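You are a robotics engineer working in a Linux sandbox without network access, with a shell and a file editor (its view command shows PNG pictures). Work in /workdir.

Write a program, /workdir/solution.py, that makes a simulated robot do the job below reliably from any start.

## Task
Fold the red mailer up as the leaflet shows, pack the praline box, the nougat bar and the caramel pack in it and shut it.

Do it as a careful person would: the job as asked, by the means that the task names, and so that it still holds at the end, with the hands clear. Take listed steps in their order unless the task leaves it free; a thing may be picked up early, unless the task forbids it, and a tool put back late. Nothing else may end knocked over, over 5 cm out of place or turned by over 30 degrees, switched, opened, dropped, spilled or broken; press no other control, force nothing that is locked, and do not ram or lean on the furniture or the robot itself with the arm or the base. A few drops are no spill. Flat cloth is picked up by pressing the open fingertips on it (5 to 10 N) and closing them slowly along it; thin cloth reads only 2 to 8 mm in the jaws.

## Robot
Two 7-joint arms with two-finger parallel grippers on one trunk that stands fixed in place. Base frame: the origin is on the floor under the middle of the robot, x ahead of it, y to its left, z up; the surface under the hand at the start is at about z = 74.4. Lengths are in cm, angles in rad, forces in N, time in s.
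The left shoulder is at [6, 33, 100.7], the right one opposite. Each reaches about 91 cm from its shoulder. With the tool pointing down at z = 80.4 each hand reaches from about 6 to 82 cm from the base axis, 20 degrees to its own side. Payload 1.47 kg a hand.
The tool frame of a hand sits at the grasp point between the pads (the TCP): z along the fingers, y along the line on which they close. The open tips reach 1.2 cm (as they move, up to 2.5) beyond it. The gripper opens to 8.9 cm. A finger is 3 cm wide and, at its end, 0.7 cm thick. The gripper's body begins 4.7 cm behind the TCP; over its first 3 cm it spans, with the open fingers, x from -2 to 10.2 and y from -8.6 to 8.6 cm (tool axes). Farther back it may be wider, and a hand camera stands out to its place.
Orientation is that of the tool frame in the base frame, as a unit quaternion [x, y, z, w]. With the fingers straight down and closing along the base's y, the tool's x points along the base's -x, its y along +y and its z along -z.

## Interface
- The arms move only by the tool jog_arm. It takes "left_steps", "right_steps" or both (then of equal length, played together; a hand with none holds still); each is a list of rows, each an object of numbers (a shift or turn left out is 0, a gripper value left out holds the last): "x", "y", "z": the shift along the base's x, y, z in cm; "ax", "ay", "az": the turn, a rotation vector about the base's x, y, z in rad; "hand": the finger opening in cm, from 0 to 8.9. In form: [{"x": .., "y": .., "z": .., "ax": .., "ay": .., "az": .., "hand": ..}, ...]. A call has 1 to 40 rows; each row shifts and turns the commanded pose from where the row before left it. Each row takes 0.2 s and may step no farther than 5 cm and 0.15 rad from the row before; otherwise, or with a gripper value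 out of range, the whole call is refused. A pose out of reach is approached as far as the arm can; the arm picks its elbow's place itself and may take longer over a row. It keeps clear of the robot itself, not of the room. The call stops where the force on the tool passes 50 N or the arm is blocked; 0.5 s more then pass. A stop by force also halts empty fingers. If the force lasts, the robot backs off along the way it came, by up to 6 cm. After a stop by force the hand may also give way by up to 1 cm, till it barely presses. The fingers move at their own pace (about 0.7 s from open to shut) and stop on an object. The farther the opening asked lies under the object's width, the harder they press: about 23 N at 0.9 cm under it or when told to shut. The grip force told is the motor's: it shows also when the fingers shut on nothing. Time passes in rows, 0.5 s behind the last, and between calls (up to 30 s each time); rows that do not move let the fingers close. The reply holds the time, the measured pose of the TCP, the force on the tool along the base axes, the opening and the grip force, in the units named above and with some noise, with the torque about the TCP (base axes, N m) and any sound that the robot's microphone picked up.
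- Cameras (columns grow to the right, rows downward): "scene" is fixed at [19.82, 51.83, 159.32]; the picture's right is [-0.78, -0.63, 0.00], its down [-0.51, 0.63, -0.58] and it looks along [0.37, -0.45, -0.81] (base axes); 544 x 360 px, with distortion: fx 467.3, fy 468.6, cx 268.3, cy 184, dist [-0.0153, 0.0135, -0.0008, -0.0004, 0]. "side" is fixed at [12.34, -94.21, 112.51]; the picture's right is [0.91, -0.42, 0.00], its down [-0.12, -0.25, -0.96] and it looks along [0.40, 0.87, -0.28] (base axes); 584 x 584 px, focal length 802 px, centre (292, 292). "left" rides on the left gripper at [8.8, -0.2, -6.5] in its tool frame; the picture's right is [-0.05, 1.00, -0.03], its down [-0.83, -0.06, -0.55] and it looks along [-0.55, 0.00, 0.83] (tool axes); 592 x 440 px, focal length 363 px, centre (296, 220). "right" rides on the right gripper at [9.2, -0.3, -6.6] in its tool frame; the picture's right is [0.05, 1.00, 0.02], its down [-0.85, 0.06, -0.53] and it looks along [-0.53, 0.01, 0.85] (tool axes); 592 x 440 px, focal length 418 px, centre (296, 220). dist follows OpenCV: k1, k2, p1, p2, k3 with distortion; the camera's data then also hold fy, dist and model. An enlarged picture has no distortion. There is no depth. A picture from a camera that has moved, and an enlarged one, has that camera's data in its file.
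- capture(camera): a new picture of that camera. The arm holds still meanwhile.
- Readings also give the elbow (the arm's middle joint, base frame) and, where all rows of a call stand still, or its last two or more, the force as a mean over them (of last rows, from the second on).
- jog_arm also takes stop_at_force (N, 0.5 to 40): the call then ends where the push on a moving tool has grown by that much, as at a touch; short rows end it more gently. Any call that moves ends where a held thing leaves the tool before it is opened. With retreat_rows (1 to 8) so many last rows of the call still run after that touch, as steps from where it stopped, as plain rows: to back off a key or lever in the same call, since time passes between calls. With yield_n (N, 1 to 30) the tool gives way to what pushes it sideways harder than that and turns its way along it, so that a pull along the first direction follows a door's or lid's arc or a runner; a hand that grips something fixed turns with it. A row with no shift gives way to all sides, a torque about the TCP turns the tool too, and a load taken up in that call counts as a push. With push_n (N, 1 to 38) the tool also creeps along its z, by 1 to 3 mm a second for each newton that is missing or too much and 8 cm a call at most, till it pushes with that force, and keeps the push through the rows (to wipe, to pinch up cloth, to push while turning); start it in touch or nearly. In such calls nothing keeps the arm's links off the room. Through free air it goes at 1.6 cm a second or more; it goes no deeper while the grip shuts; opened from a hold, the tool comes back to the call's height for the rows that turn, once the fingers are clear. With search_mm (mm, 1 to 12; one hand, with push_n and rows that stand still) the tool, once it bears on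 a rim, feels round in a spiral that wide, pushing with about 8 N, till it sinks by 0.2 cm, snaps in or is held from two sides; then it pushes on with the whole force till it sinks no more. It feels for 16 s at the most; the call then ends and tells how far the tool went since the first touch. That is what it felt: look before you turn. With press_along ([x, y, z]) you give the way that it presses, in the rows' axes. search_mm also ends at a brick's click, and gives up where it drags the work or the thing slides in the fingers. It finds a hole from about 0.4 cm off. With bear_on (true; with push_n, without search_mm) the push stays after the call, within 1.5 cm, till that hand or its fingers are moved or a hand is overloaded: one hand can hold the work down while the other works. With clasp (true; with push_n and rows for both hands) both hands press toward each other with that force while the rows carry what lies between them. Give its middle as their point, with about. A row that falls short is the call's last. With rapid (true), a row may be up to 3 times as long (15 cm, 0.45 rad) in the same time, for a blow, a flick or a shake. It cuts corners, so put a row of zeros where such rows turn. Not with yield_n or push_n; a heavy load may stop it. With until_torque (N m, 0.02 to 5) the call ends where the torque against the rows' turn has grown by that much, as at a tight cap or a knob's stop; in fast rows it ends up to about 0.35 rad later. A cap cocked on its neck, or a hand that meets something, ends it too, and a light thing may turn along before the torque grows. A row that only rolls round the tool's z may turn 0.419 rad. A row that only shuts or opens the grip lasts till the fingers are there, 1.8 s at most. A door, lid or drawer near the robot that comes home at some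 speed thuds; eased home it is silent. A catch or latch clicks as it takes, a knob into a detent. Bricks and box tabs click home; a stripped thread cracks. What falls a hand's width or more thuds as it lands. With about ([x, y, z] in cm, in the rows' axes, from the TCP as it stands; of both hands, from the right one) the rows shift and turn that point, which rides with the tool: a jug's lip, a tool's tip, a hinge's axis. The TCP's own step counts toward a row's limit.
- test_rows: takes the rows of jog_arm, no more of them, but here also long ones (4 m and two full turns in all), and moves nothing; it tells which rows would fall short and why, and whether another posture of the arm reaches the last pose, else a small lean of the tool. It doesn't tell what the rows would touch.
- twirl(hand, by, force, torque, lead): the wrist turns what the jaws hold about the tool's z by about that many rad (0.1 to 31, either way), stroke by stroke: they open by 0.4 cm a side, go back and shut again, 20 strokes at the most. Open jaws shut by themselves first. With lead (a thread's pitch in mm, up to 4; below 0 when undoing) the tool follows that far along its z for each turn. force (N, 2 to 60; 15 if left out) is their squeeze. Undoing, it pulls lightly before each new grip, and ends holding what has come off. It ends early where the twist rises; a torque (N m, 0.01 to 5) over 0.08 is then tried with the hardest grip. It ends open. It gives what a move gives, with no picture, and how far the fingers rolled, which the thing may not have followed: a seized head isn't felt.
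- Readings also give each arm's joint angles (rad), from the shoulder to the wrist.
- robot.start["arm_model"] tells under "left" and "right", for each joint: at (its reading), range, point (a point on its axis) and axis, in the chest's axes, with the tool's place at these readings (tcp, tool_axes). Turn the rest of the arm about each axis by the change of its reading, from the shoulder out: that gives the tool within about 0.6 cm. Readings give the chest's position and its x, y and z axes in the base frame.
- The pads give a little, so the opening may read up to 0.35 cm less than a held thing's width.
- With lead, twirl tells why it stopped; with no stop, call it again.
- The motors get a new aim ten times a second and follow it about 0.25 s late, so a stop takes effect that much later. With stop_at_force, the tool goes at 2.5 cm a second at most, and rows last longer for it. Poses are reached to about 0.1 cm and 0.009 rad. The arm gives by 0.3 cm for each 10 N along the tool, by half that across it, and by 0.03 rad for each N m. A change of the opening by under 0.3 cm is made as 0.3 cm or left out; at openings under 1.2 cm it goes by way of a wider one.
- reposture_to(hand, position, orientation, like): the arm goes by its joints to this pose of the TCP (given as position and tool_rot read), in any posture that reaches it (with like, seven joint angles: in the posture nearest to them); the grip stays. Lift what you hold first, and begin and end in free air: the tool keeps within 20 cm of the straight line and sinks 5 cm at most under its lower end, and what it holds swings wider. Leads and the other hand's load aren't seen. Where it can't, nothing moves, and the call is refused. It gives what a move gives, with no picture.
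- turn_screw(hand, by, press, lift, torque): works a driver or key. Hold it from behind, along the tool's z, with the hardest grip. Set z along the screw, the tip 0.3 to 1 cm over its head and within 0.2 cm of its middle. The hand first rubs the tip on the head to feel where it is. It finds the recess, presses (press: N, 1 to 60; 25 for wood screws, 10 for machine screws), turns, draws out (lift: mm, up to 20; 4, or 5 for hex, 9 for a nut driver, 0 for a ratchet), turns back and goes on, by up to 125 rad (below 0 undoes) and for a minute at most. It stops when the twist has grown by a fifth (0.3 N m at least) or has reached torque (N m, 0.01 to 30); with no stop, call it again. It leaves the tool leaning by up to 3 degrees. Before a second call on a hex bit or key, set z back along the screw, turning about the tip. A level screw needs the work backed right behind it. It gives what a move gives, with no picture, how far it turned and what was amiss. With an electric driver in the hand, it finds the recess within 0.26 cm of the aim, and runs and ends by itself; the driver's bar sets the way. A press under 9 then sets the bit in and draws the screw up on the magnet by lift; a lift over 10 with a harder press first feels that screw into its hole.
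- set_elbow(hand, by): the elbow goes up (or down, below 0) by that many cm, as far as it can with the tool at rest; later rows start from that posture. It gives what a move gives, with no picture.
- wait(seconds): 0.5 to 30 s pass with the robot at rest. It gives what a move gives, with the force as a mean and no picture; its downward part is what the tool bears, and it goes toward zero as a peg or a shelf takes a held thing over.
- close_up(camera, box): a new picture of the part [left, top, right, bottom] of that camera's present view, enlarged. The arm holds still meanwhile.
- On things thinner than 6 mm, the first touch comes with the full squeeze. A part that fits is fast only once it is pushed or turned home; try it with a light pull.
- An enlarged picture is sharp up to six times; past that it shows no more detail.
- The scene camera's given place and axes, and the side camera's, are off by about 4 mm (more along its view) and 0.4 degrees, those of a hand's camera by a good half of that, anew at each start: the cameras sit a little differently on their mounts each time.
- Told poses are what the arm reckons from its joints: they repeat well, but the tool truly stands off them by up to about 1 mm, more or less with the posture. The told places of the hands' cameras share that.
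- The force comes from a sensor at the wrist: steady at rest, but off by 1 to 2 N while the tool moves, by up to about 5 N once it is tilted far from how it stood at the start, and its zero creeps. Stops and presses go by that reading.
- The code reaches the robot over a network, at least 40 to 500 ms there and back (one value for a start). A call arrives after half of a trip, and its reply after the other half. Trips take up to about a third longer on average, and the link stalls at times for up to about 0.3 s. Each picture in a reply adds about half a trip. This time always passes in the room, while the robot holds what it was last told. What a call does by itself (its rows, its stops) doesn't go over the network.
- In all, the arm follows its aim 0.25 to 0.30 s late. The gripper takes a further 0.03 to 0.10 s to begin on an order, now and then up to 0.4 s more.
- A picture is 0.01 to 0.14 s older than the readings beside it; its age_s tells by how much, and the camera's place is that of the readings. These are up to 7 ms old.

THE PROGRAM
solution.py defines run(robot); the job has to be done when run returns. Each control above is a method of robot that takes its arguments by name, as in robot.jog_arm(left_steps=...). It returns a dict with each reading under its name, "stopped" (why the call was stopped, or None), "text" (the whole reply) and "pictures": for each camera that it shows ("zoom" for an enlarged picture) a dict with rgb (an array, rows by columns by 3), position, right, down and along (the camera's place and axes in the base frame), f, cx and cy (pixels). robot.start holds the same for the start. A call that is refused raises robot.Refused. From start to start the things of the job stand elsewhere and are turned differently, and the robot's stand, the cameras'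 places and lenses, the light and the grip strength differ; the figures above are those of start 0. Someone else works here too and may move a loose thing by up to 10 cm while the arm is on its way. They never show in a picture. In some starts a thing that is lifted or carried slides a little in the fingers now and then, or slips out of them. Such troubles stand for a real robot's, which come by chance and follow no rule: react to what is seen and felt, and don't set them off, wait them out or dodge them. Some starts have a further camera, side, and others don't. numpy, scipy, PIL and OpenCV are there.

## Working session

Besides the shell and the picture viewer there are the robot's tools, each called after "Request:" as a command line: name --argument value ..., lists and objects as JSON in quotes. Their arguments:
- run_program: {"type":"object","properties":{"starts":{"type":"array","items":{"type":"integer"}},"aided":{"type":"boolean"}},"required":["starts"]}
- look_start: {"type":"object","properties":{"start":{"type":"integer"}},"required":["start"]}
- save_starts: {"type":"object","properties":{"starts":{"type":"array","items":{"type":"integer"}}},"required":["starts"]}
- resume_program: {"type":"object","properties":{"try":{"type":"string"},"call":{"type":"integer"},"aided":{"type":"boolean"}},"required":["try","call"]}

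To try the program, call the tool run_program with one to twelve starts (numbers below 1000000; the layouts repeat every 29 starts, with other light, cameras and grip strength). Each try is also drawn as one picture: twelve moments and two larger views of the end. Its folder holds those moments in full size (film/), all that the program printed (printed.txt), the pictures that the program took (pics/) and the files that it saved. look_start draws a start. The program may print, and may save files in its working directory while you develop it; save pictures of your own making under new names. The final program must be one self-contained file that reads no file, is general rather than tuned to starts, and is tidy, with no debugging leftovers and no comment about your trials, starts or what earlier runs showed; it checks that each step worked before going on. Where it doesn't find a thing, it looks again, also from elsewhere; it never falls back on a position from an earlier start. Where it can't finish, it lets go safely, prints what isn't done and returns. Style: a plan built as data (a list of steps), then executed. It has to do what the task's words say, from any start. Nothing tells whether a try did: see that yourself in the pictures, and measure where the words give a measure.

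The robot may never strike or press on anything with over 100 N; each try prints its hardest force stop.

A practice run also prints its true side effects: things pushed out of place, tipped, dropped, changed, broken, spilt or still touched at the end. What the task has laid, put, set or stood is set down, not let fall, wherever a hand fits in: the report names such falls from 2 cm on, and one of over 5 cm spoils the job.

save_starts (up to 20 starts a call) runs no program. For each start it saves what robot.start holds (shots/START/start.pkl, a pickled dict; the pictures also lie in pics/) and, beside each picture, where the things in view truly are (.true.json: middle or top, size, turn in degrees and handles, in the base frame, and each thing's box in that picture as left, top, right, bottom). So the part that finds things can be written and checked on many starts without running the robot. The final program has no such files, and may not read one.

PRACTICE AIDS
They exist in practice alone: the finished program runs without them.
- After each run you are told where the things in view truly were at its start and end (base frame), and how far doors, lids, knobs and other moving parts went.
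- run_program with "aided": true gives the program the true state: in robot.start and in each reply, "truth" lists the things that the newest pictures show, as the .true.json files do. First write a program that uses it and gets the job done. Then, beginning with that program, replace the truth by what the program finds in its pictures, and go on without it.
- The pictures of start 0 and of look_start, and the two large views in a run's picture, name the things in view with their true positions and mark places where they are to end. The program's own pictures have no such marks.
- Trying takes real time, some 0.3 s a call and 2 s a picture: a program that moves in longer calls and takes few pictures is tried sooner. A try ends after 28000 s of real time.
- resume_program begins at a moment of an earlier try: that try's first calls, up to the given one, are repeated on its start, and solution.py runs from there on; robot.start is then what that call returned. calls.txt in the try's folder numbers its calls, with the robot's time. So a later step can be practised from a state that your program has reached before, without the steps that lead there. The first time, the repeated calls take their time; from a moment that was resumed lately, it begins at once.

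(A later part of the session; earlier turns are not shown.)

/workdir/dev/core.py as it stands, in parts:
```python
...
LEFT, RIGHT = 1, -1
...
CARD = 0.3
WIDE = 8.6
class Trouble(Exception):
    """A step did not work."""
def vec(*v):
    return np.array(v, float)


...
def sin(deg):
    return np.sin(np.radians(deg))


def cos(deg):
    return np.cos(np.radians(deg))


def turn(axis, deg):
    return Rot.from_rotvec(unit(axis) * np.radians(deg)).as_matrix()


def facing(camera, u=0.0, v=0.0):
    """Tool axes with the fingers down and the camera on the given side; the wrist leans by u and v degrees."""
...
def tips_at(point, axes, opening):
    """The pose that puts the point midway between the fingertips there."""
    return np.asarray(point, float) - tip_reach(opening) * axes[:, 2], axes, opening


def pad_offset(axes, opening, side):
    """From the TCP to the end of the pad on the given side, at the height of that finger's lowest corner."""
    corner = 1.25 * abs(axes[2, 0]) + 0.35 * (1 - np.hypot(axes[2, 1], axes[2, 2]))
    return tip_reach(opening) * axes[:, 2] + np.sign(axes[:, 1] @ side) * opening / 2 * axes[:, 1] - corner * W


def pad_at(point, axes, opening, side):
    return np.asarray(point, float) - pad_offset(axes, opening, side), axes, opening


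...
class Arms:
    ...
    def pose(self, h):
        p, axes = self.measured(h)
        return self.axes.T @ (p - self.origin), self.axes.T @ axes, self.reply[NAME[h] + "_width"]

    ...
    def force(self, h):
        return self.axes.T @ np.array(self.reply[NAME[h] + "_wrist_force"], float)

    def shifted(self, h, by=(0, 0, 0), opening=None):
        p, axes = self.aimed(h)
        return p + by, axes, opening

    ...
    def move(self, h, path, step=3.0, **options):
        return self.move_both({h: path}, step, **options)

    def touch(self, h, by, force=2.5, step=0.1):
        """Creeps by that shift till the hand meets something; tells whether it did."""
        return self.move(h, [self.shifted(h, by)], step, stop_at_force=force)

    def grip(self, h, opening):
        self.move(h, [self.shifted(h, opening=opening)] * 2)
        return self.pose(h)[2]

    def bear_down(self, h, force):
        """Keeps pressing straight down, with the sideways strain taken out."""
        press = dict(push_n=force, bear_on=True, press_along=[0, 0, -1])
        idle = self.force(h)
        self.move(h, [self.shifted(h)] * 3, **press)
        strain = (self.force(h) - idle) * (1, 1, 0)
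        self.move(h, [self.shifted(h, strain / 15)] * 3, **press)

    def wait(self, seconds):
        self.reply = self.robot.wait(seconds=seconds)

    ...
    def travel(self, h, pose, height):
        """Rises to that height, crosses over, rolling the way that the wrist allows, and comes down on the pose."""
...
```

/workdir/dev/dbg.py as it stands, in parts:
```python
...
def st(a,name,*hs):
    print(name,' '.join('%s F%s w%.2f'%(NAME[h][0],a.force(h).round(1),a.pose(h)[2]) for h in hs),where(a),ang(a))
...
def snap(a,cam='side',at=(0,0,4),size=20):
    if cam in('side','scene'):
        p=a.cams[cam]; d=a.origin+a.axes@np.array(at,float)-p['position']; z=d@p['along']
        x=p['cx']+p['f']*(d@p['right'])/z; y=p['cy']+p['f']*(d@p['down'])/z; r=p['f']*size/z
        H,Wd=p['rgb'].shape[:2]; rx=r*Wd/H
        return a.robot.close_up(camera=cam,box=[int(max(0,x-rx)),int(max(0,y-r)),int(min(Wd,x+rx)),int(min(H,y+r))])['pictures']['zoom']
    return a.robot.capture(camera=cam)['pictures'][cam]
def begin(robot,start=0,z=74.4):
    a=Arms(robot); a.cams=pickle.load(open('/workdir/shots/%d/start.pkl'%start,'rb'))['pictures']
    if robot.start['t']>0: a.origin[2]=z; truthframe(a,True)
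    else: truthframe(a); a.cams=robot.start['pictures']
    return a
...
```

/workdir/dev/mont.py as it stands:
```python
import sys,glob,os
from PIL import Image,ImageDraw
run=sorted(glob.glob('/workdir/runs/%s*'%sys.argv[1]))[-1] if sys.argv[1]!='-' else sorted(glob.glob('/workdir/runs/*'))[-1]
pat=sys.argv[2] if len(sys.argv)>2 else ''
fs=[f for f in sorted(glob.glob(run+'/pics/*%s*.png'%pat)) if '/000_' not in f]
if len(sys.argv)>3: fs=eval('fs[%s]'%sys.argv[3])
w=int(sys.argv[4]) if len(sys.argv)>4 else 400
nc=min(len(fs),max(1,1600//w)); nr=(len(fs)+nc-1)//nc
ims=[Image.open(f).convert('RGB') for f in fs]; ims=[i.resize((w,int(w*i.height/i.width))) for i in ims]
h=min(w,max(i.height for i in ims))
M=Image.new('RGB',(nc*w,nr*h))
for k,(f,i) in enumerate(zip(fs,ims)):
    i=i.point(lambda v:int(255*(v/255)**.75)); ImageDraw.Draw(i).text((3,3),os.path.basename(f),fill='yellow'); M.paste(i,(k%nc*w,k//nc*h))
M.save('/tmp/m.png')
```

View /workdir/start0/pics/000_scene.png

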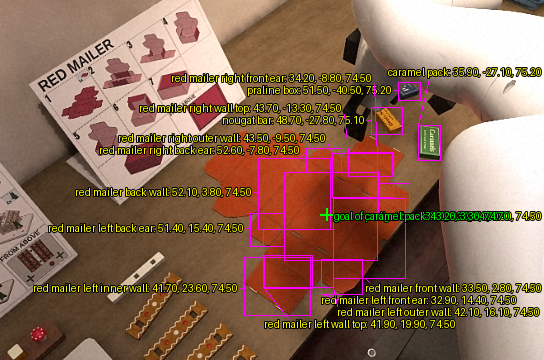

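```bash
cd /workdir; awk '/^def hold_down|^def hold_base|^def on_arc/{f=1} f' runs/020_start0/solution.py | head -120; cat runs/020_start0/printed.txt | cut -c1-200 | head -40
```

```text
def on_arc(hinge, out, radius, angle):
    return hinge + radius * (cos(angle) * out + sin(angle) * W)


def lift_edge(a, h, hinge, out, length, axes, push=5):
    """Raises a flap that lies flat, by the friction of one pad on its cut edge."""
    def at(radius, angle=0.0, up=0.0):
        return pad_at(on_arc(hinge, out, radius, angle) + up * W, axes, WIDE, out)
    a.travel(h, at(length - 1.2, up=0.9), 12)
    idle = a.force(h)
    if not a.touch(h, -1.4 * W, 3, 0.07):
        raise Trouble("no flap under the finger")
    top = (a.pose(h)[0] + pad_offset(axes, WIDE, out))[2] + (a.force(h) - idle)[2] / 23
    hinge = hinge + (top - CARD) * W
    a.move(h, [at(length - 1.2, up=0.6), at(length + 0.6, up=0.6), at(length + 0.6), at(length + 0.6)], 1)
    f0 = (a.force(h) - idle)[2]
    hinge = hinge + max(0, f0 - 0.4) / 23 * W
    bite = 0.2
    for _ in range(5):
        a.move(h, [at(length - bite)], 0.3)
        felt = (a.force(h) - idle) @ out
        if felt > push - 0.7:
            break
        bite += (push + 0.3 - felt) / 14
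    else:
        raise Trouble("no edge")
    print('z %.2f f0 %.1f bite %.2f'%(hinge[2],f0,bite), (a.force(h)-idle).round(1), end=' ')
    a.move(h, [at(length - bite + 0.3 * bite * sin(t), t) for t in (0.5, 1, 2, 4, 7, 10, *range(15, 71, 5))], 0.7); st(a, 'arc70', h)
    a.move(h, [at(length + 1.0, t) for t in (70, 55, 40, 25, 8)], 1.5)
    st(a, 'lifted')
    return hinge


def crease(a, h, pivot, out, length, axes, angle, seconds):
    """Pushes a raised flap over by its back, holds it there so that the crease sets, and lets it come up."""
    radius = length - 1.3
    def at(t, opening):
        if t <= 90:
            point = on_arc(pivot, out, length, t) - 1.15 * W
        else:
            point = on_arc(pivot, out, radius, t) + 0.15 * W
        return pad_at(point + 0.15 * (sin(t) * out - cos(t) * W), axes, opening, out)
    a.move(h, [at(t, WIDE) for t in np.linspace(20, angle, 19)], 1.2)
    st(a, 'over', h)
    a.wait(seconds)
    a.move(h, [at(t, WIDE) for t in np.linspace(angle, 55, 12)], 1.5)
    st(a, 'rest')


def front_wall(a, h):
    axes = facing(h * V, u=-6, v=15 * h)
    pivot = lift_edge(a, h, vec(-5.9, 3.0 * h, 0), -U, 6.9, axes, 8)
    crease(a, h, pivot, -U, 6.9, axes, 172, 3)


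def back_ear(a, h):
    axes = facing(U, u=0, v=6 * h)
    pivot = lift_edge(a, h, vec(9.8, 9.0 * h, 0), h * V, 5.45, axes)
    crease(a, h, pivot, h * V, 5.45, facing(U, u=0, v=25 * h), 172, 5)


def inner_wall(a, h):
    axes = facing(U, u=0, v=6 * h)
    pivot = lift_edge(a, h, vec(0.6, 16.92 * h, 0), h * V, 6.73, axes)
    crease(a, h, pivot, h * V, 6.73, facing(U, u=0, v=40 * h), 150, 1)


def front_ear(a, h):
    """Sweeps the ear round its upright crease with the far finger and squeezes it flat against the wall."""
    axes = facing(h * V, v=18 * h)
    hinge = vec(-5.9, 9.0 * h, 2.0)
    def at(du, dv, opening=WIDE):
        return pad_at(hinge + du * U + dv * h * V, axes, opening, U)
    a.travel(h, at(-3.5, 4.0), 14)
    for k in [(-1, 4), (1, 3.6), (2.5, 2.6), (3.0, 1.0), (3.0, -1), (2.6, -3.0)]:
        a.move(h, [at(*k)], 1.0); st(a, str(k), h)
    a.move(h, [tips_at(hinge + vec(0.4, -3.8 * h, 0.4), axes, 4)], 1.0); st(a, 'mid', h)
    a.move(h, [tips_at(hinge + vec(0.4, -3.8 * h, 0.4), axes, 1.2)] * 2, 1.0); st(a, 'squeeze', h)
    a.wait(5)
    a.move(h, [at(2.6, -3.0), at(3.0, -1), at(3.0, 1.0), at(2.5, 3.6)], 1.5)
    st(a, 'rest')


def park(a, h, height=22):
    a.travel(h, tips_at((-2, 24 * h, height), facing(U), WIDE), height)
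def run(robot):
    a=begin(robot)
    try:
        park(a,LEFT); hold_blank(a,RIGHT)
        front_wall(a,LEFT)
        back_ear(a,LEFT)
    except Trouble as e: print('TROUBLE',e); st(a,'',LEFT,RIGHT)
hold r F[-3.   0.2 27. ] w8.72 [0.  0.  0.1] -0/0 
z 0.13 f0 -0.3 bite 0.64 [-7.8  1.5  1.5] arc70 l F[-0.9  0.2  0.5] w8.60 [0.1 0.1 0.1] -0/0 
lifted  [0.1 0.1 0.1] -0/0 
over l F[-0.9 -0.2  0.7] w8.60 [0.1 0.1 0.1] -0/0 
rest  [0.1 0.1 0.1] -0/0 
z 0.08 f0 0.3 bite 0.45 [-0.6  5.2  0.2] arc70 l F[-2.4  2.9  3.7] w8.72 [0.1 0.1 0.1] -0/0 LBE=68
lifted  [ 0.1 -0.   0.1] -0/0 LBE=32
over l F[-0.8  0.   2.2] w8.60 [ 0.1 -0.   0.1] -0/0 LBE=172
rest  [ 0.1 -0.   0.1] -0/0 LBE=102
```

```bash
cd /workdir; awk '/^def lift_edge/{f=1} /^def push_over/{f=0} f' runs/026_start0/solution.py; ls runs/020_start0 runs/020_start0/film; tail -30 runs/021_start6/solution.py; cat runs/021_start6/printed.txt | cut -c1-200 | head -40
```

```text
def lift_edge(a, h, hinge, edge, normal, axes, opening, push, top):
    """Raises a flat flap by the friction of one pad on its cut edge; tells whether the edge stayed on the pad."""
    axis = np.cross(edge - hinge, W)

    def at(angle, gap, up=0.0):
        point = hinge + turn(axis, angle) @ (edge - hinge) + gap * turn(axis, angle / 2) @ normal
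        return pad_at(point + (level + up) * W, axes, opening, normal)

    level = 0.0
    a.travel(h, at(0, 0.6, 0.7), 12)
    idle = a.force(h)
    a.touch(h, -1.0 * W, 3, 0.07)
    level = max(0.05, (a.pose(h)[0] + pad_offset(axes, opening, normal))[2] + ((a.force(h) - idle)[2] - 1) / 23)
    a.move(h, [at(0, 0.6, 0.1), at(0, 0.6), at(0, -0.2)], 0.3)
    bite, angle, held = 0.2, 0, True
    print('z%.2f'%level,end=' ')
    for following in [0, 0, 2, 5, 9, 13, 18, 24, 32, 45, 60, top, None]:
        felt = (a.force(h) - idle) @ turn(axis, angle / 2) @ normal
        print('[%d %.2f %.1f %s]'%(angle,bite,felt,ang(a) if angle in(9,18,32,top) else ''),end='')
        held = angle == 0 or felt > 1.3
        if following is None or not held:
            break
        bite += ((push if following < 40 else 3.5) - felt) / 14
        a.move(h, [at(t, -bite) for t in np.linspace(angle, following, 4)[1:]], 1)
        angle = following
    a.move(h, [at(angle, 1.5), at(angle, 1.5, 1)], 1)
    st(a, '\nlifted')
    return held


def lift_back_wall(a, h):
    axes = turn(W, 19.6 * h) @ facing(h * V, u=5, v=8 * h)
    normal = turn(W, 19.6 * h) @ U
    if not lift_edge(a, h, vec(5.9, 10.3 * h, 0), vec(22.95, 10.3 * h, 0), normal, axes, WIDE, 5.7, 75):
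        raise Trouble("slipped")


runs/020_start0:
calls.txt
film
film.png
pics
printed.txt
solution.py

runs/020_start0/film:
00_0s.png
01_6s.png
02_13s.png
03_20s.png
04_26s.png
05_33s.png
06_47s.png
07_55s.png
08_64s.png
09_71s.png
10_77s.png
11_81s.png
    idle = a.force(h)
    a.touch(h, -1.0 * W, 3,.07)
    hinge = hinge + ((a.pose(h)[0] + pad_offset(axes, g, out))[2] + ((a.force(h)-idle)[2]-down)/23) * W
    a.move(h, [at(length + 0.5)], 1)
    f0=(a.force(h)-idle)[2]
    bite = 0.25
    for _ in range(5):
        a.move(h, [at(length - bite)], 0.3)
        push = (a.force(h) - idle) @ out
        if push > want-.7: break
        bite += (want+.3 - push) / 12
    F=a.force(h)-idle
    a.move(h, [at(length - bite, t) for t in (.5,1,2,4,7,top)], .4)
    G=a.force(h)-idle
    print('z%.2f f0 %.1f bite%.2f F%.1f %.1f -> F%.1f %.1f'%(hinge[2],f0,bite,F@out,F[2],G@out,G[2]),ang(a,name),where(a))
    a.move(h,[at(length+1,top)],1)
def run(robot):
    a=begin(robot,6,73.95)
    h=LEFT
    ax=facing(U,v=0)
    for t in(75,45,20,0):
        a.travel(h,tips_at((9.5,5,4.5),ax,0),10)
        a.move(h,[tips_at(on_arc(vec(9.5,9,.15),V,4.5,k)+vec(0,-.7*sin(k),.17),ax,0) for k in np.linspace(100,t,8)],1)
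        st(a,'back',h); a.wait(3)
        a.move(h,[tips_at(on_arc(vec(9.5,9,.15),V,4.5,k)+vec(0,-.7*sin(k),.17),ax,0) for k in np.linspace(t,120,8)],1)
        st(a,'rest',h)
    a.travel(h,tips_at((-9,6,6),facing(V),WIDE),12)
    for v,lu,lv,want,down in[(6,5,0,7,2),(6,5,0,7,0),(6,5,0,5,2),(6,3,0,7,2),(6,8,0,7,2),(6,5,8,7,2),(6,5,15,7,2),(6,5,15,7,0),(3.5,5,15,7,2),(6,5,0,10,2),(6,5,25,7,2)]:
        print(v,lu,lv,want,down,end=': ')
        trial(a,h,'FW',vec(-5.9,v,0),-U,6.9,facing(V,u=-lu,v=lv),want,down)
back l F[0.7 0.2 1.8] w0.00 [0.  0.  0.1] 0/0 LBE=75
rest l F[-2.4 -2.3  5.8] w0.00 [0.  0.  0.1] 0/0 LBE=113
back l F[ 0.1 -0.5  0.1] w0.00 [0.  0.  0.1] 0/0 LBE=45
rest l F[ 0.1 -0.2  0. ] w0.00 [0.  0.  0.1] 0/0 LBE=72
back l F[ 0.2 -0.4 -0.2] w0.00 [0.  0.  0.1] 0/0 LBE=19
rest l F[ 0.4 -0.1 -0.4] w0.00 [0.  0.  0.1] 0/0 LBE=46
back l F[0.2 0.  0.2] w0.00 [0.  0.  0.1] 0/0 
rest l F[-0.   0.1 -0.4] w0.00 [0.  0.  0.1] 0/0 LBE=27
6 5 0 7 2: z0.06 f0 2.2 bite0.52 F7.6 5.0 -> F5.3 -1.1 FW=8 [0.1 0.1 0.1] -1/0
6 5 0 7 0: z0.14 f0 -0.3 bite0.59 F6.4 0.9 -> F5.4 -1.9 FW=9 [0.  0.  0.1] -1/0
6 5 0 5 2: z0.04 f0 3.1 bite0.43 F5.0 3.1 -> F0.2 0.2 FW=0 [0.1 0.  0.1] -1/0
6 3 0 7 2: z0.04 f0 1.5 bite0.66 F8.0 3.4 -> F5.9 -1.6 FW=9 [0.  0.1 0.1] -2/0
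6 8 0 7 2: z0.05 f0 4.5 bite0.65 F6.7 8.5 -> F4.9 -1.5 FW=8 [0.1 0.  0.1] -2/0
6 5 8 7 2: z0.08 f0 2.2 bite0.70 F6.4 4.8 -> F5.3 -1.6 FW=8 [0.  0.  0.1] -2/0
6 5 15 7 2: z0.09 f0 5.1 bite0.79 F7.0 7.4 -> F5.8 -1.4 FW=7 [0.  0.  0.1] -2/0
6 5 15 7 0: z0.20 f0 -0.3 bite0.86 F7.2 4.0 -> F5.9 -1.6 FW=8 [0.1 0.  0.1] -3/0
3.5 5 15 7 2: z0.15 f0 0.9 bite0.75 F8.3 3.8 -> F6.4 -0.9 FW=8 [0.1 0.  0.1] -3/0
6 5 0 10 2: z0.07 f0 2.2 bite0.94 F10.2 4.5 -> F8.1 -1.0 FW=7 [0.1 0.1 0.1] -3/0
6 5 25 7 2: z0.11 f0 2.4 bite0.83 F7.6 5.3 -> F6.1 -0.8 FW=8 [0.  0.  0.1] -3/0
```

```bash
cd /workdir/dev; cp fold.py fold_old.py; cat > fold.py <<'EOF'


def hold_down(a, h, u, v, opening, force):
    """Presses the blank on the table with two spread fingertips."""
    a.travel(h, tips_at((u, v * h, 1.6), facing(h * V, v=20 * h), opening), 12)
    if not a.touch(h, -2 * W, 3, 0.15):
        raise Trouble("no card under the holding hand")
    a.bear_down(h, force)
    st(a, 'hold', h)


def hold_base(a, h):
    hold_down(a, h, -1.5, 3.5, 5, 24)


def hold_side(a, h):
    hold_down(a, h, 0, 19, 8, 15)


def on_arc(hinge, out, radius, angle):
    return hinge + radius * (cos(angle) * out + sin(angle) * W)


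def swung(pose, hinge, axis, angle):
    """The pose turned about a crease."""
    spin = turn(axis, angle)
    return hinge + spin @ (pose[0] - hinge), spin @ pose[1], pose[2]


def lift_edge(a, h, hinge, out, length, axes, push, top):
    """Raises a flap that lies flat, by the friction of one pad on its cut edge."""
    def at(radius, angle=0.0, up=0.0):
        return pad_at(on_arc(hinge, out, radius, angle) + up * W, axes, WIDE, out)
    a.travel(h, at(length - 1.2, up=0.9), 12)
    idle = a.force(h)
    if not a.touch(h, -1.4 * W, 3, 0.07):
        raise Trouble("no flap under the finger")
    level = (a.pose(h)[0] + pad_offset(axes, WIDE, out))[2] + (a.force(h) - idle)[2] / 23
    hinge = hinge + (level - CARD) * W
    a.move(h, [at(length - 1.2, up=0.6), at(length + 0.6, up=0.6), at(length + 0.6), at(length + 0.6)], 1)
    f0 = (a.force(h) - idle)[2]
    hinge = hinge + max(0, f0 - 0.4) / 23 * W
    bite = 0.2
    for _ in range(5):
        a.move(h, [at(length - bite)], 0.3)
        felt = (a.force(h) - idle) @ out
        if felt > push - 0.7:
            break
        bite += (push + 0.3 - felt) / 14
    else:
        raise Trouble("no edge")
    print('z %.2f f0 %.1f bite %.2f'%(hinge[2],f0,bite), (a.force(h)-idle).round(1), end=' ')
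    a.move(h, [at(length - bite + 0.3 * bite * sin(t), t) for t in (0.5, 1, 2, 4, 7, 10, *range(15, top + 1, 5))], 0.7); st(a, 'arc', h)


def lift_wall(a, h, end, lean, top):
    """Raises the front or back wall, with its ear as the handle."""
    hinge, out = vec(9.8 * end, 9.0 * h, 0), h * V
    lift_edge(a, h, hinge, out, 5.45, facing(U, v=6 * h), 5, 55)
    hinge = vec(10.3 * end, 9.0 * h, 0.15)
    axes = turn(U, -25 * h) @ facing(U, u=lean * end)
    a.move(h, [pad_at(on_arc(hinge, out, 5.45, 40) - 1.2 * W + 0.2 * out, facing(U, v=15 * h), WIDE, out)], 1)
    a.move(h, [pad_at(on_arc(hinge, out, 5.45, 40) - 1.2 * W - 0.3 * out, axes, g, out) for g in (8, 7, 6, 5, 4, 3)], 1); st(a, 'behind', h)
    grasp = tips_at(on_arc(hinge, out, 1.6, 65), axes, 0)
    a.move(h, [(grasp[0], axes, 3)], 0.6); st(a, 'round', h)
    a.grip(h, 0); st(a, 'grip', h); snap(a, 'side', hinge, 10)
    for k in (20, top):
        a.move(h, [swung(grasp, vec(5.9 * end, 0, 0.15), -end * V, t) for t in np.linspace(k - 20 if k == 20 else 20, k, 10)], 1); st(a, 'up', h)
    snap(a, 'side', hinge, 12)
    a.move(h, [swung(grasp, vec(5.9 * end, 0, 0.15), -end * V, t) for t in np.linspace(top, 0.56 * (top - 14), 8)], 1)
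    a.grip(h, 5); st(a, 'open', h)
    a.move(h, [a.shifted(h, 4 * W + 2 * out)]); st(a, 'rest', h)


def push_over(a, h, hinge, out, length, angle, seconds, posture, opening, start):
    """Pushes a raised flap over by its back, holds it there so that the crease sets, and lets it come up."""
    def at(t):
        point = on_arc(hinge, out, length, t) - 1.3 * W if t <= 90 else on_arc(hinge, out, length - 1.45, t) + 0.15 * W
        return pad_at(point + 0.15 * (sin(t) * out - cos(t) * W), posture(t), opening, out)
    p, axes, _ = at(0)
    a.travel(h, (vec(*(p + 0.5 * out)[:2], at(start)[0][2]), axes, opening), 6 + 0.6 * length)
    a.move(h, [at(t) for t in np.linspace(start, 60, 8)], 2); st(a, '60', h)
    a.move(h, [at(t) for t in np.linspace(60, 90, 8)], 2); st(a, '90', h)
    a.move(h, [at(t) for t in np.linspace(90, angle, 14)], 2)
    st(a, 'over', h); snap(a)
    a.wait(seconds)
    a.move(h, [at(t) for t in np.linspace(angle, 70, 14)], 2.5)
    st(a, 'rest')


def crease_back_wall(a, h):
    push_over(a, h, vec(5.9, 11.0 * h, 0), U, 17.4, 174, 2, lambda t: facing(h * V, u=5 * cos(t), v=15 * h), WIDE, 12)
    a.move(h, [a.shifted(h, 8 * h * V)])


def crease_front_wall(a, h):
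    push_over(a, h, vec(-5.9, 5.0 * h, 0), -U, 6.9, 172, 2, lambda t: facing(h * V, u=-8 - t / 12, v=12 * h), 3, 18)


def park(a, h, height=22):
    a.travel(h, tips_at((-2, 24 * h, height), facing(h * V), WIDE), height)
EOF
cat > e3.py <<'EOF'
def run(robot):
    a=begin(robot)
    try:
        park(a,LEFT); hold_base(a,RIGHT)
        lift_wall(a,LEFT,1,15,65); snap(a)
        hold_side(a,RIGHT)
        crease_back_wall(a,LEFT); snap(a)
        park(a,LEFT); hold_base(a,RIGHT)
        lift_wall(a,LEFT,-1,25,55); snap(a)
        hold_side(a,RIGHT)
        crease_front_wall(a,LEFT)
    except Trouble as e: print('TROUBLE',e); st(a,'',LEFT,RIGHT)
    snap(a)
EOF
./mk e3.py
```

```text
(no output)
```

Request:
run_program --starts '[0]' --aided true

```text
start 0: the program ran to its end; ended at 165 s after 74 calls; force stops 0; side effects: sweets box right inner is still touched; picture: runs/029_start0/film.png
truly, at the start (base frame, cm): red mailer middle [42.8, 3.3, 74.5], turned -87.0 degrees; praline box middle [51.5, -40.5, 75.2], turned -27.0 degrees; red mailer inside top [43.2, 3.3, 74.7], turned -87.0 degrees; nougat bar middle [48.7, -27.8, 75.1], turned -26.0 degrees; caramel pack middle [35.9, -27.1, 75.2], turned 119.0 degrees; red mailer front wall middle [33.5, 2.8, 74.5], turned to 0.0 degrees (shut 90.0, open 0.0); red mailer left front ear middle [32.9, 14.4, 74.5], turned to -0.0 degrees (shut 90.0, open 0.0); red mailer left outer wall middle [42.1, 16.1, 74.5], turned to -0.0 degrees (shut 90.0, open 0.0); red mailer back wall middle [52.1, 3.8, 74.5], turned to -0.0 degrees (shut 90.0, open 0.0); red mailer right front ear middle [34.2, -8.8, 74.5], turned to -0.0 degrees (shut 90.0, open 0.0); red mailer right outer wall middle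 [43.5, -9.5, 74.5], turned to -0.0 degrees (shut 90.0, open 0.0); red mailer left wall top middle [41.9, 19.9, 74.5], turned to 0.0 degrees (shut 90.0, open 0.0); red mailer left back ear middle [51.4, 15.4, 74.5], turned to 0.0 degrees (shut 90.0, open 0.0); red mailer right wall top middle [43.7, -13.3, 74.5], turned to 0.0 degrees (shut 90.0, open 0.0); red mailer right back ear middle [52.6, -7.8, 74.5], turned to 0.0 degrees (shut 90.0, open 0.0); red mailer left inner wall middle [41.7, 23.6, 74.5], turned to 0.0 degrees (shut 90.0, open 0.0)
truly, at the end (base frame, cm): red mailer middle [43.1, 1.5, 74.5], turned -96.0 degrees; praline box middle [51.5, -40.5, 75.2], turned -27.0 degrees; red mailer inside top [43.5, 1.4, 74.7], turned -96.0 degrees; nougat bar middle [48.7, -27.8, 75.1], turned -26.0 degrees; caramel pack middle [35.9, -27.1, 75.2], turned 119.0 degrees; red mailer right wall top middle [41.4, -15.0, 74.5], turned to -0.1 degrees (shut 90.0, open 0.0); red mailer right inner wall middle [41.0, -18.7, 74.5], turned to 0.1 degrees (shut 90.0, open 0.0); red mailer right outer wall middle [41.8, -11.3, 74.5], turned to -0.0 degrees (shut 90.0, open 0.0); red mailer right back ear middle [51.1, -11.1, 74.5], turned to 0.1 degrees (shut 90.0, open 0.0); red mailer left front ear middle [35.2, 14.0, 74.7], turned to 3.2 degrees (shut 90.0, open 0.0); red mailer front wall middle [33.9, 2.5, 74.6], turned to 1.0 degrees (shut 90.0, open 0.0); red mailer right front ear middle [32.7, -9.1, 74.6], turned to 0.0 degrees (shut 90.0, open 0.0); red mailer left outer wall middle [44.5, 14.2, 74.5], turned to 0.0 degrees (shut 90.0, open 0.0); red mailer left wall top middle [44.9, 18.0, 74.5], turned to 0.0 degrees (shut 90.0, open 0.0); red mailer right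 lid wing middle [60.4, -11.2, 74.5], turned to 0.0 degrees (shut 90.0, open 0.0); red mailer left inner wall middle [45.3, 21.7, 74.5], turned to 0.0 degrees (shut 90.0, open 0.0)
truly, parts that move: red mailer front wall turns from 90 (shut) to 0 (open) degrees: 0 at the start, 0 to 1 on the way, 1 at the end; red mailer left front ear turns from 90 (shut) to 0 (open) degrees: -0 at the start, -0 to 3.2 on the way, 3.2 at the end; red mailer left outer wall turns from 90 (shut) to 0 (open) degrees: -0 at the start, -0 to 0.1 on the way, 0 at the end; red mailer back wall turns from 90 (shut) to 0 (open) degrees: -0 at the start, -0 to -0 on the way, -0 at the end; red mailer right front ear turns from 90 (shut) to 0 (open) degrees: -0 at the start, -0 to -0 on the way, 0 at the end; red mailer right outer wall turns from 90 (shut) to 0 (open) degrees: -0 at the start, -0 to -0 on the way, -0 at the end; red mailer left wall top turns from 90 (shut) to 0 (open) degrees: 0 at the start, 0 to 0 on the way, 0 at the end; red mailer left back ear turns from 90 (shut) to 0 (open) degrees: 0 at the start, 0 to 51.8 on the way, 16.3 at the end
hold r F[-2.2  1.2 22.3] w5.28 [0.  0.  0.1] -0/0 
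z 0.10 f0 1.2 bite 0.41 [-0.4  4.8  0.2] arc l F[-1.6  4.1  3.1] w8.72 [0.  0.  0.1] -0/0 LBE=52
behind l F[2.2 3.5 2.6] w3.12 [ 0.3 -0.3  0.1] -2/0 LBE=26
round l F[ 6.4 12.8  2.7] w3.28 [ 0.2 -1.1  0.1] -6/0 LBE=6
grip l F[-1.2 -0.2  1.2] w0.00 [ 0.2 -1.7  0.1] -9/0 LBE=9
up l F[-1.2  0.2  0.9] w0.00 [ 0.2 -1.8  0.1] -9/0 LBE=16
up l F[-0.  -0.4  1.4] w0.00 [ 0.2 -1.8  0.1] -9/0 LBE=16
open l F[-0.8  0.   1.3] w5.00 [ 0.2 -1.8  0.1] -9/0 LBE=16
rest l F[-0.8  0.2  0.7] w5.00 [ 0.2 -1.8  0.1] -9/0 LBE=16
hold r F[-2.5  0.3 13.4] w8.32 [ 0.2 -1.8  0.1] -9/0 LBE=16
60 l F[-0.9 -0.1  0.4] w8.60 [ 0.2 -1.8  0.1] -9/0 LBE=16
90 l F[-0.6 -0.2  0.2] w8.60 [ 0.2 -1.8  0.1] -9/0 
over l F[-0.8  0.1  0.6] w8.60 [ 0.2 -1.8  0.1] -9/0 
rest  [ 0.2 -1.8  0.1] -9/0 LBE=16
hold r F[-1.   1.4 22. ] w5.32 [ 0.2 -1.8  0.1] -9/0 LBE=16
z 0.09 f0 0.6 bite 0.75 [-1.6  4.6  1. ] arc l F[-0.2  0.   0.1] w8.60 [ 0.2 -1.8  0.1] -9/0 FW=1 LBE=16 LFE=3
behind l F[-0.6  0.2  1.3] w2.96 [ 0.3 -1.8  0.1] -9/0 FW=1 LFE=3
round l F[-0.8  0.1  1.4] w2.96 [ 0.3 -1.8  0.1] -9/0 FW=1 LFE=3
grip l F[-0.7  0.1  1.2] w0.00 [ 0.3 -1.8  0.1] -9/0 FW=1 LFE=3
up l F[-0.8 -0.1  1. ] w0.00 [ 0.3 -1.8  0.1] -9/0 FW=1 LFE=3
up l F[-1.1 -0.   0.2] w0.00 [ 0.3 -1.8  0.1] -9/0 FW=1 LFE=3
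open l F[-1.   0.3  1.1] w4.96 [ 0.3 -1.8  0.1] -9/0 FW=1 LFE=3
rest l F[-1.   0.1  1.2] w4.96 [ 0.3 -1.8  0.1] -9/0 FW=1 LFE=3
hold r F[-2.6 -0.3 13.8] w8.40 [ 0.2 -1.8  0.1] -9/0 FW=1 LFE=3
60 l F[-0.2 -0.1  0.5] w2.96 [ 0.2 -1.8  0.1] -9/0 FW=1 LFE=3
90 l F[-0.3  0.4  0.7] w2.96 [ 0.2 -1.8  0.1] -9/0 FW=1 LFE=3
over l F[-0.2  0.3  0.8] w2.96 [ 0.2 -1.8  0.1] -9/0 FW=1 LBE=16 LFE=3
rest  [ 0.2 -1.8  0.1] -9/0 FW=1 LFE=3
```

```bash
cd /workdir/dev; python3 - <<'EOF'
s=open('fold.py').read()
s=s.replace("""top + 1, 5))], 0.7); st(a, 'arc', h)
""","""top + 1, 5))], 0.7); st(a, 'arc', h)
    a.move(h, [at(length + 1.0, t) for t in np.linspace(top, 8, 5)], 1.5)
""")
i=s.index("    lift_edge(a, h, hinge, out, 5.45"); j=s.index("    a.grip(h, 0); st")
s=s[:i]+'''    lift_edge(a, h, hinge, out, 5.45, facing(U, v=6 * h), 5, 70)
    hinge = vec(10.0 * end, 9.0 * h, 0.15)
    axes = turn(U, -25 * h) @ facing(U)
    def behind(t, radius):
        return on_arc(hinge, out, radius, t) + 0.15 * (sin(t) * out - cos(t) * W)
    a.move(h, [pad_at(behind(t, 5.45) + 1.3 * axes[:, 2], axes, 4, out) for t in np.linspace(18, 65, 8)], 1); st(a, 'behind', h)
    axes = turn(U, -25 * h) @ facing(U, u=lean * end)
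    grasp = tips_at(on_arc(hinge, out, 1.8, 65), axes, 0)
    across = axes[:, 1] * np.sign(axes[:, 1] @ out)
    a.move(h, [(grasp[0] - (g / 2 - 0.15) * across, axes, g) for g in (4, 3.3, 2.6, 1.9, 1.3)], 0.6); st(a, 'round', h)
'''+s[j:]
s=s.replace("    a.grip(h, 0); st(a, 'grip', h);","    if a.grip(h, 0) < 0.05: raise Trouble('nothing')\n    st(a, 'grip', h);")
open('fold.py','w').write(s)
EOF
./mk e3.py
```

```text
(no output)
```

Request:
run_program --starts '[0]' --aided true

```text
start 0: the program ran to its end; ended at 168 s after 74 calls; force stops 0; side effects: sweets box right inner is still touched; picture: runs/030_start0/film.png
truly, at the start (base frame, cm): red mailer middle [42.8, 3.3, 74.5], turned -87.0 degrees; praline box middle [51.5, -40.5, 75.2], turned -27.0 degrees; red mailer inside top [43.2, 3.3, 74.7], turned -87.0 degrees; nougat bar middle [48.7, -27.8, 75.1], turned -26.0 degrees; caramel pack middle [35.9, -27.1, 75.2], turned 119.0 degrees; red mailer front wall middle [33.5, 2.8, 74.5], turned to 0.0 degrees (shut 90.0, open 0.0); red mailer left front ear middle [32.9, 14.4, 74.5], turned to -0.0 degrees (shut 90.0, open 0.0); red mailer left outer wall middle [42.1, 16.1, 74.5], turned to -0.0 degrees (shut 90.0, open 0.0); red mailer back wall middle [52.1, 3.8, 74.5], turned to -0.0 degrees (shut 90.0, open 0.0); red mailer right front ear middle [34.2, -8.8, 74.5], turned to -0.0 degrees (shut 90.0, open 0.0); red mailer right outer wall middle [43.5, -9.5, 74.5], turned to -0.0 degrees (shut 90.0, open 0.0); red mailer left wall top middle [41.9, 19.9, 74.5], turned to 0.0 degrees (shut 90.0, open 0.0); red mailer left back ear middle [51.4, 15.4, 74.5], turned to 0.0 degrees (shut 90.0, open 0.0); red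 mailer right wall top middle [43.7, -13.3, 74.5], turned to 0.0 degrees (shut 90.0, open 0.0); red mailer right back ear middle [52.6, -7.8, 74.5], turned to 0.0 degrees (shut 90.0, open 0.0); red mailer left inner wall middle [41.7, 23.6, 74.5], turned to 0.0 degrees (shut 90.0, open 0.0)
truly, at the end (base frame, cm): red mailer middle [48.9, 3.0, 74.5], turned -102.0 degrees; praline box middle [51.5, -40.5, 75.2], turned -27.0 degrees; red mailer inside top [49.2, 3.0, 74.7], turned -102.0 degrees; nougat bar middle [48.7, -27.8, 75.1], turned -26.0 degrees; caramel pack middle [35.9, -27.1, 75.2], turned 119.0 degrees; red mailer right inner wall middle [44.6, -16.8, 74.5], turned to 0.1 degrees (shut 90.0, open 0.0); red mailer right wall top middle [45.4, -13.2, 74.5], turned to -0.1 degrees (shut 90.0, open 0.0); red mailer right outer wall middle [46.2, -9.5, 74.5], turned to -0.0 degrees (shut 90.0, open 0.0); red mailer front wall middle [40.2, 4.9, 76.2], turned to 29.9 degrees (shut 90.0, open 0.0); red mailer right front ear middle [37.8, -6.5, 76.2], turned to -0.4 degrees (shut 90.0, open 0.0); red mailer left front ear middle [43.3, 15.7, 77.5], turned to 34.2 degrees (shut 90.0, open 0.0); red mailer right back ear middle [55.2, -10.2, 75.7], turned to 0.6 degrees (shut 90.0, open 0.0); red mailer left outer wall middle [51.5, 15.6, 74.6], turned to 0.7 degrees (shut 90.0, open 0.0); red mailer right lid wing middle [64.0, -11.2, 78.7], turned to 0.0 degrees (shut 90.0, open 0.0); red mailer left wall top middle [52.3, 19.3, 74.6], turned to -0.7 degrees (shut 90.0, open 0.0); red mailer back wall middle [57.8, 1.1, 75.7], turned to 19.7 degrees (shut 90.0, open 0.0)
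truly, parts that move: red mailer front wall turns from 90 (shut) to 0 (open) degrees: 0 at the start, 0 to 57.7 on the way, 29.9 at the end; red mailer left front ear turns from 90 (shut) to 0 (open) degrees: -0 at the start, -0 to 67.5 on the way, 34.2 at the end; red mailer left outer wall turns from 90 (shut) to 0 (open) degrees: -0 at the start, -0 to 0.7 on the way, 0.7 at the end; red mailer back wall turns from 90 (shut) to 0 (open) degrees: -0 at the start, -0 to 63.3 on the way, 19.7 at the end; red mailer right front ear turns from 90 (shut) to 0 (open) degrees: -0 at the start, -0.4 to 0.1 on the way, -0.4 at the end; red mailer right outer wall turns from 90 (shut) to 0 (open) degrees: -0 at the start, -0 to 2.2 on the way, -0 at the end; red mailer left wall top turns from 90 (shut) to 0 (open) degrees: 0 at the start, -0.7 to 0 on the way, -0.7 at the end; red mailer left back ear turns from 90 (shut) to 0 (open) degrees: 0 at the start, 0 to 67.9 on the way, 34.6 at the end
hold r F[-2.3  1.  22.3] w5.28 [0.  0.  0.1] -0/0 
z 0.05 f0 0.1 bite 0.33 [0.9 4.7 0.4] arc l F[-1.1  3.5  4.4] w8.72 [0.  0.  0.1] -0/0 LBE=68
behind l F[-0.7  1.  -0.2] w4.00 [0.  0.  0.1] -0/0 LBE=65
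round l F[-0.9  1.1  0.5] w1.28 [0.  0.  0.1] -0/0 LBE=64
grip l F[-0.2  4.3  0.5] w0.32 [0.  0.  0.1] -0/0 LBE=66
up l F[ 0.1 -0.3 -0.5] w0.32 [0.  0.  0.1] -0/0 BW=20 LBE=65
up l F[0.9 2.1 2.5] w0.32 [0.  0.  0.1] -0/0 BW=63 LBE=65
open l F[-1.1  0.3  1. ] w5.04 [0.  0.  0.1] -0/0 BW=25 LBE=40
rest l F[-0.8  0.2  0.9] w5.04 [0.  0.  0.1] -0/0 BW=25 LBE=35
hold r F[-1.8 -0.1 15.5] w8.32 [-0.  -0.1  0.1] -0/0 BW=25 LBE=35
60 l F[-0.5  0.   0.3] w8.63 [-0.  -0.1  0.1] -0/0 BW=18 LBE=35 LLW=-2
90 l F[-0.7 -0.1  0.2] w8.63 [-0.  -0.1  0.1] -0/0 LBE=35
over l F[-0.5  0.   0.8] w8.63 [-0.  -0.1  0.1] -0/0 
rest  [-0.  -0.1  0.1] -0/0 BW=18 LBE=35 LLW=-2
hold r F[-1.3 -0.9 22.2] w5.28 [-0.  -0.1  0.1] -0/0 BW=18 LBE=35
z 0.11 f0 0.2 bite 0.41 [-0.7  6.   0.4] arc l F[-1.1  2.9  4.4] w8.76 [-0.  -0.1  0.1] -0/0 BW=18 LFE=68
behind l F[-0.8  0.8  0.1] w3.96 [-0.  -0.1  0.1] -0/0 BW=18 LFE=64
round l F[0.2 1.2 1.1] w1.28 [-0.  -0.1  0.1] -0/0 BW=18 LFE=64
grip l F[0.1 4.1 1.3] w0.32 [-0.  -0.1  0.1] -0/0 BW=18 FW=1 LFE=66
up l F[-0.3 -1.8 -2. ] w0.28 [ 0.1 -0.1  0.1] -0/0 BW=18 FW=20 LFE=65
up l F[-3.9 -1.1  0.9] w0.28 [ 0.1 -0.1  0.1] -0/0 BW=18 FW=54 LBE=35 LFE=65
open l F[-0.7  0.4  1.4] w4.96 [ 0.1 -0.1  0.1] -0/0 BW=18 FW=22 LFE=40
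rest l F[-0.9  0.3  1. ] w4.96 [ 0.1 -0.1  0.1] -0/0 BW=18 FW=22 LFE=35
hold r F[-0.7 -0.7 13.6] w8.28 [ 0.1 -0.1  0.1] -0/0 FW=22 LBE=35 LFE=35
60 l F[-3.1  0.5  0. ] w3.00 [ 1.  -0.2  0.5] -2/2 FW=46 LBE=35 LFE=35 ROW=2
90 l F[-3.2  1.6  0.6] w3.00 [ 2.9 -0.4  0.7] -7/3 FW=58 LBE=35 LFE=35 ROW=2
over l F[-1.6  0.7  0.2] w3.00 [ 7.1 -0.8  0.1] -17/0 BW=20 FW=50 LBE=35 LFE=35
rest  [ 6.1 -0.6  0.1] -15/0 BW=20 FW=30 LFE=34
```

```bash
cd /workdir; python3 dev/mont.py - '' : 400
```

```text
(no output)
```

View /tmp/m.png

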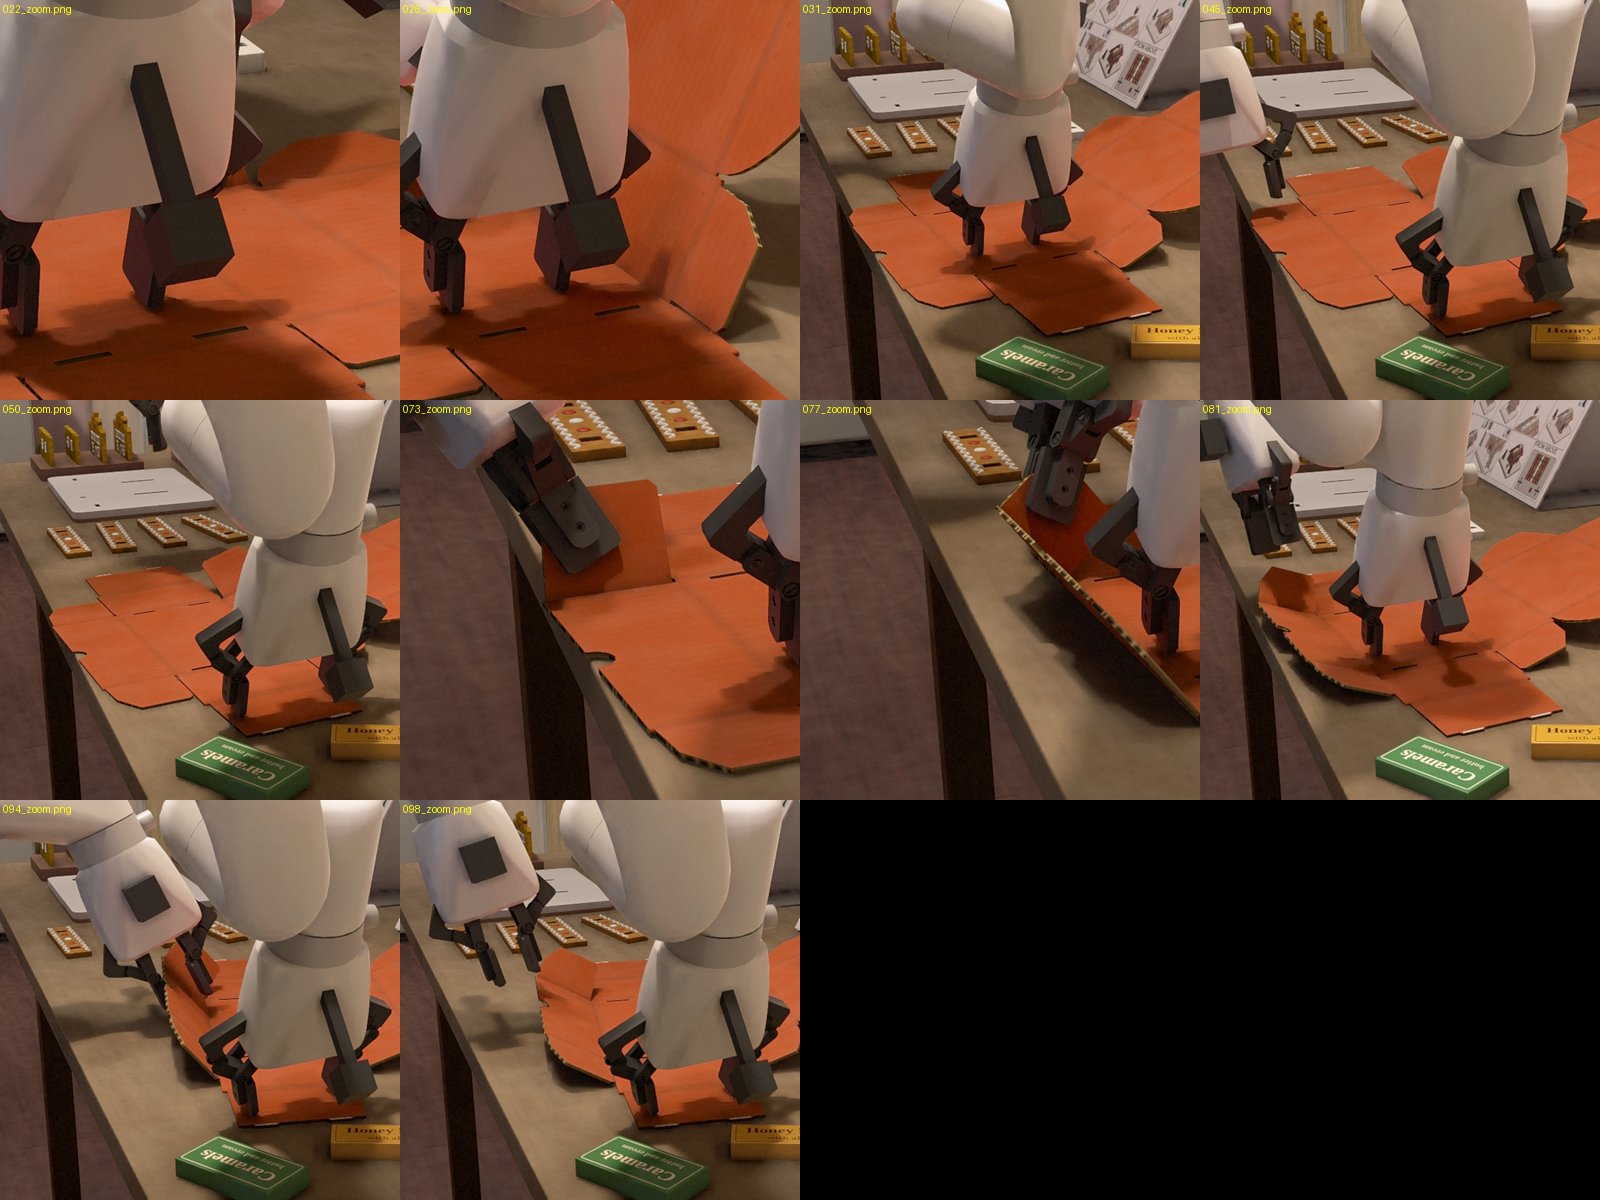

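```bash
cd /workdir/dev; python3 - <<'EOF'
s=open('fold.py').read()
s=s.replace("hold_down(a, h, 0, 19, 8, 15)","hold_down(a, h, 0, 18, 8, 24)")
s=s.replace("facing(h * V, v=20 * h), opening), 12)","facing(h * V, v=20 * h), opening), 12)")
s=s.replace("v=15 * h), WIDE, 12)","v=15 * h), WIDE, 22)")
s=s.replace("vec(-5.9, 5.0 * h, 0), -U, 6.9, 172","vec(-5.9, -3.5 * h, 0), -U, 6.9, 172")
s=s.replace("; snap(a, 'side', hinge, 10)","").replace("    snap(a, 'side', hinge, 12)\n","")
for n in ('behind','round','open'): s=s.replace("; st(a, '%s', h)"%n,"")
open('fold.py','w').write(s)
EOF
cat > e3.py <<'EOF'
def run(robot):
    a=begin(robot)
    try:
        park(a,LEFT); hold_base(a,RIGHT)
        lift_wall(a,LEFT,-1,30,65)
        lift_wall(a,LEFT,1,15,70)
        hold_side(a,RIGHT)
        crease_back_wall(a,LEFT); snap(a)
        crease_front_wall(a,LEFT)
    except Trouble as e: print('TROUBLE',e); st(a,'',LEFT,RIGHT)
    snap(a)
EOF
./mk e3.py
```

```text
(no output)
```

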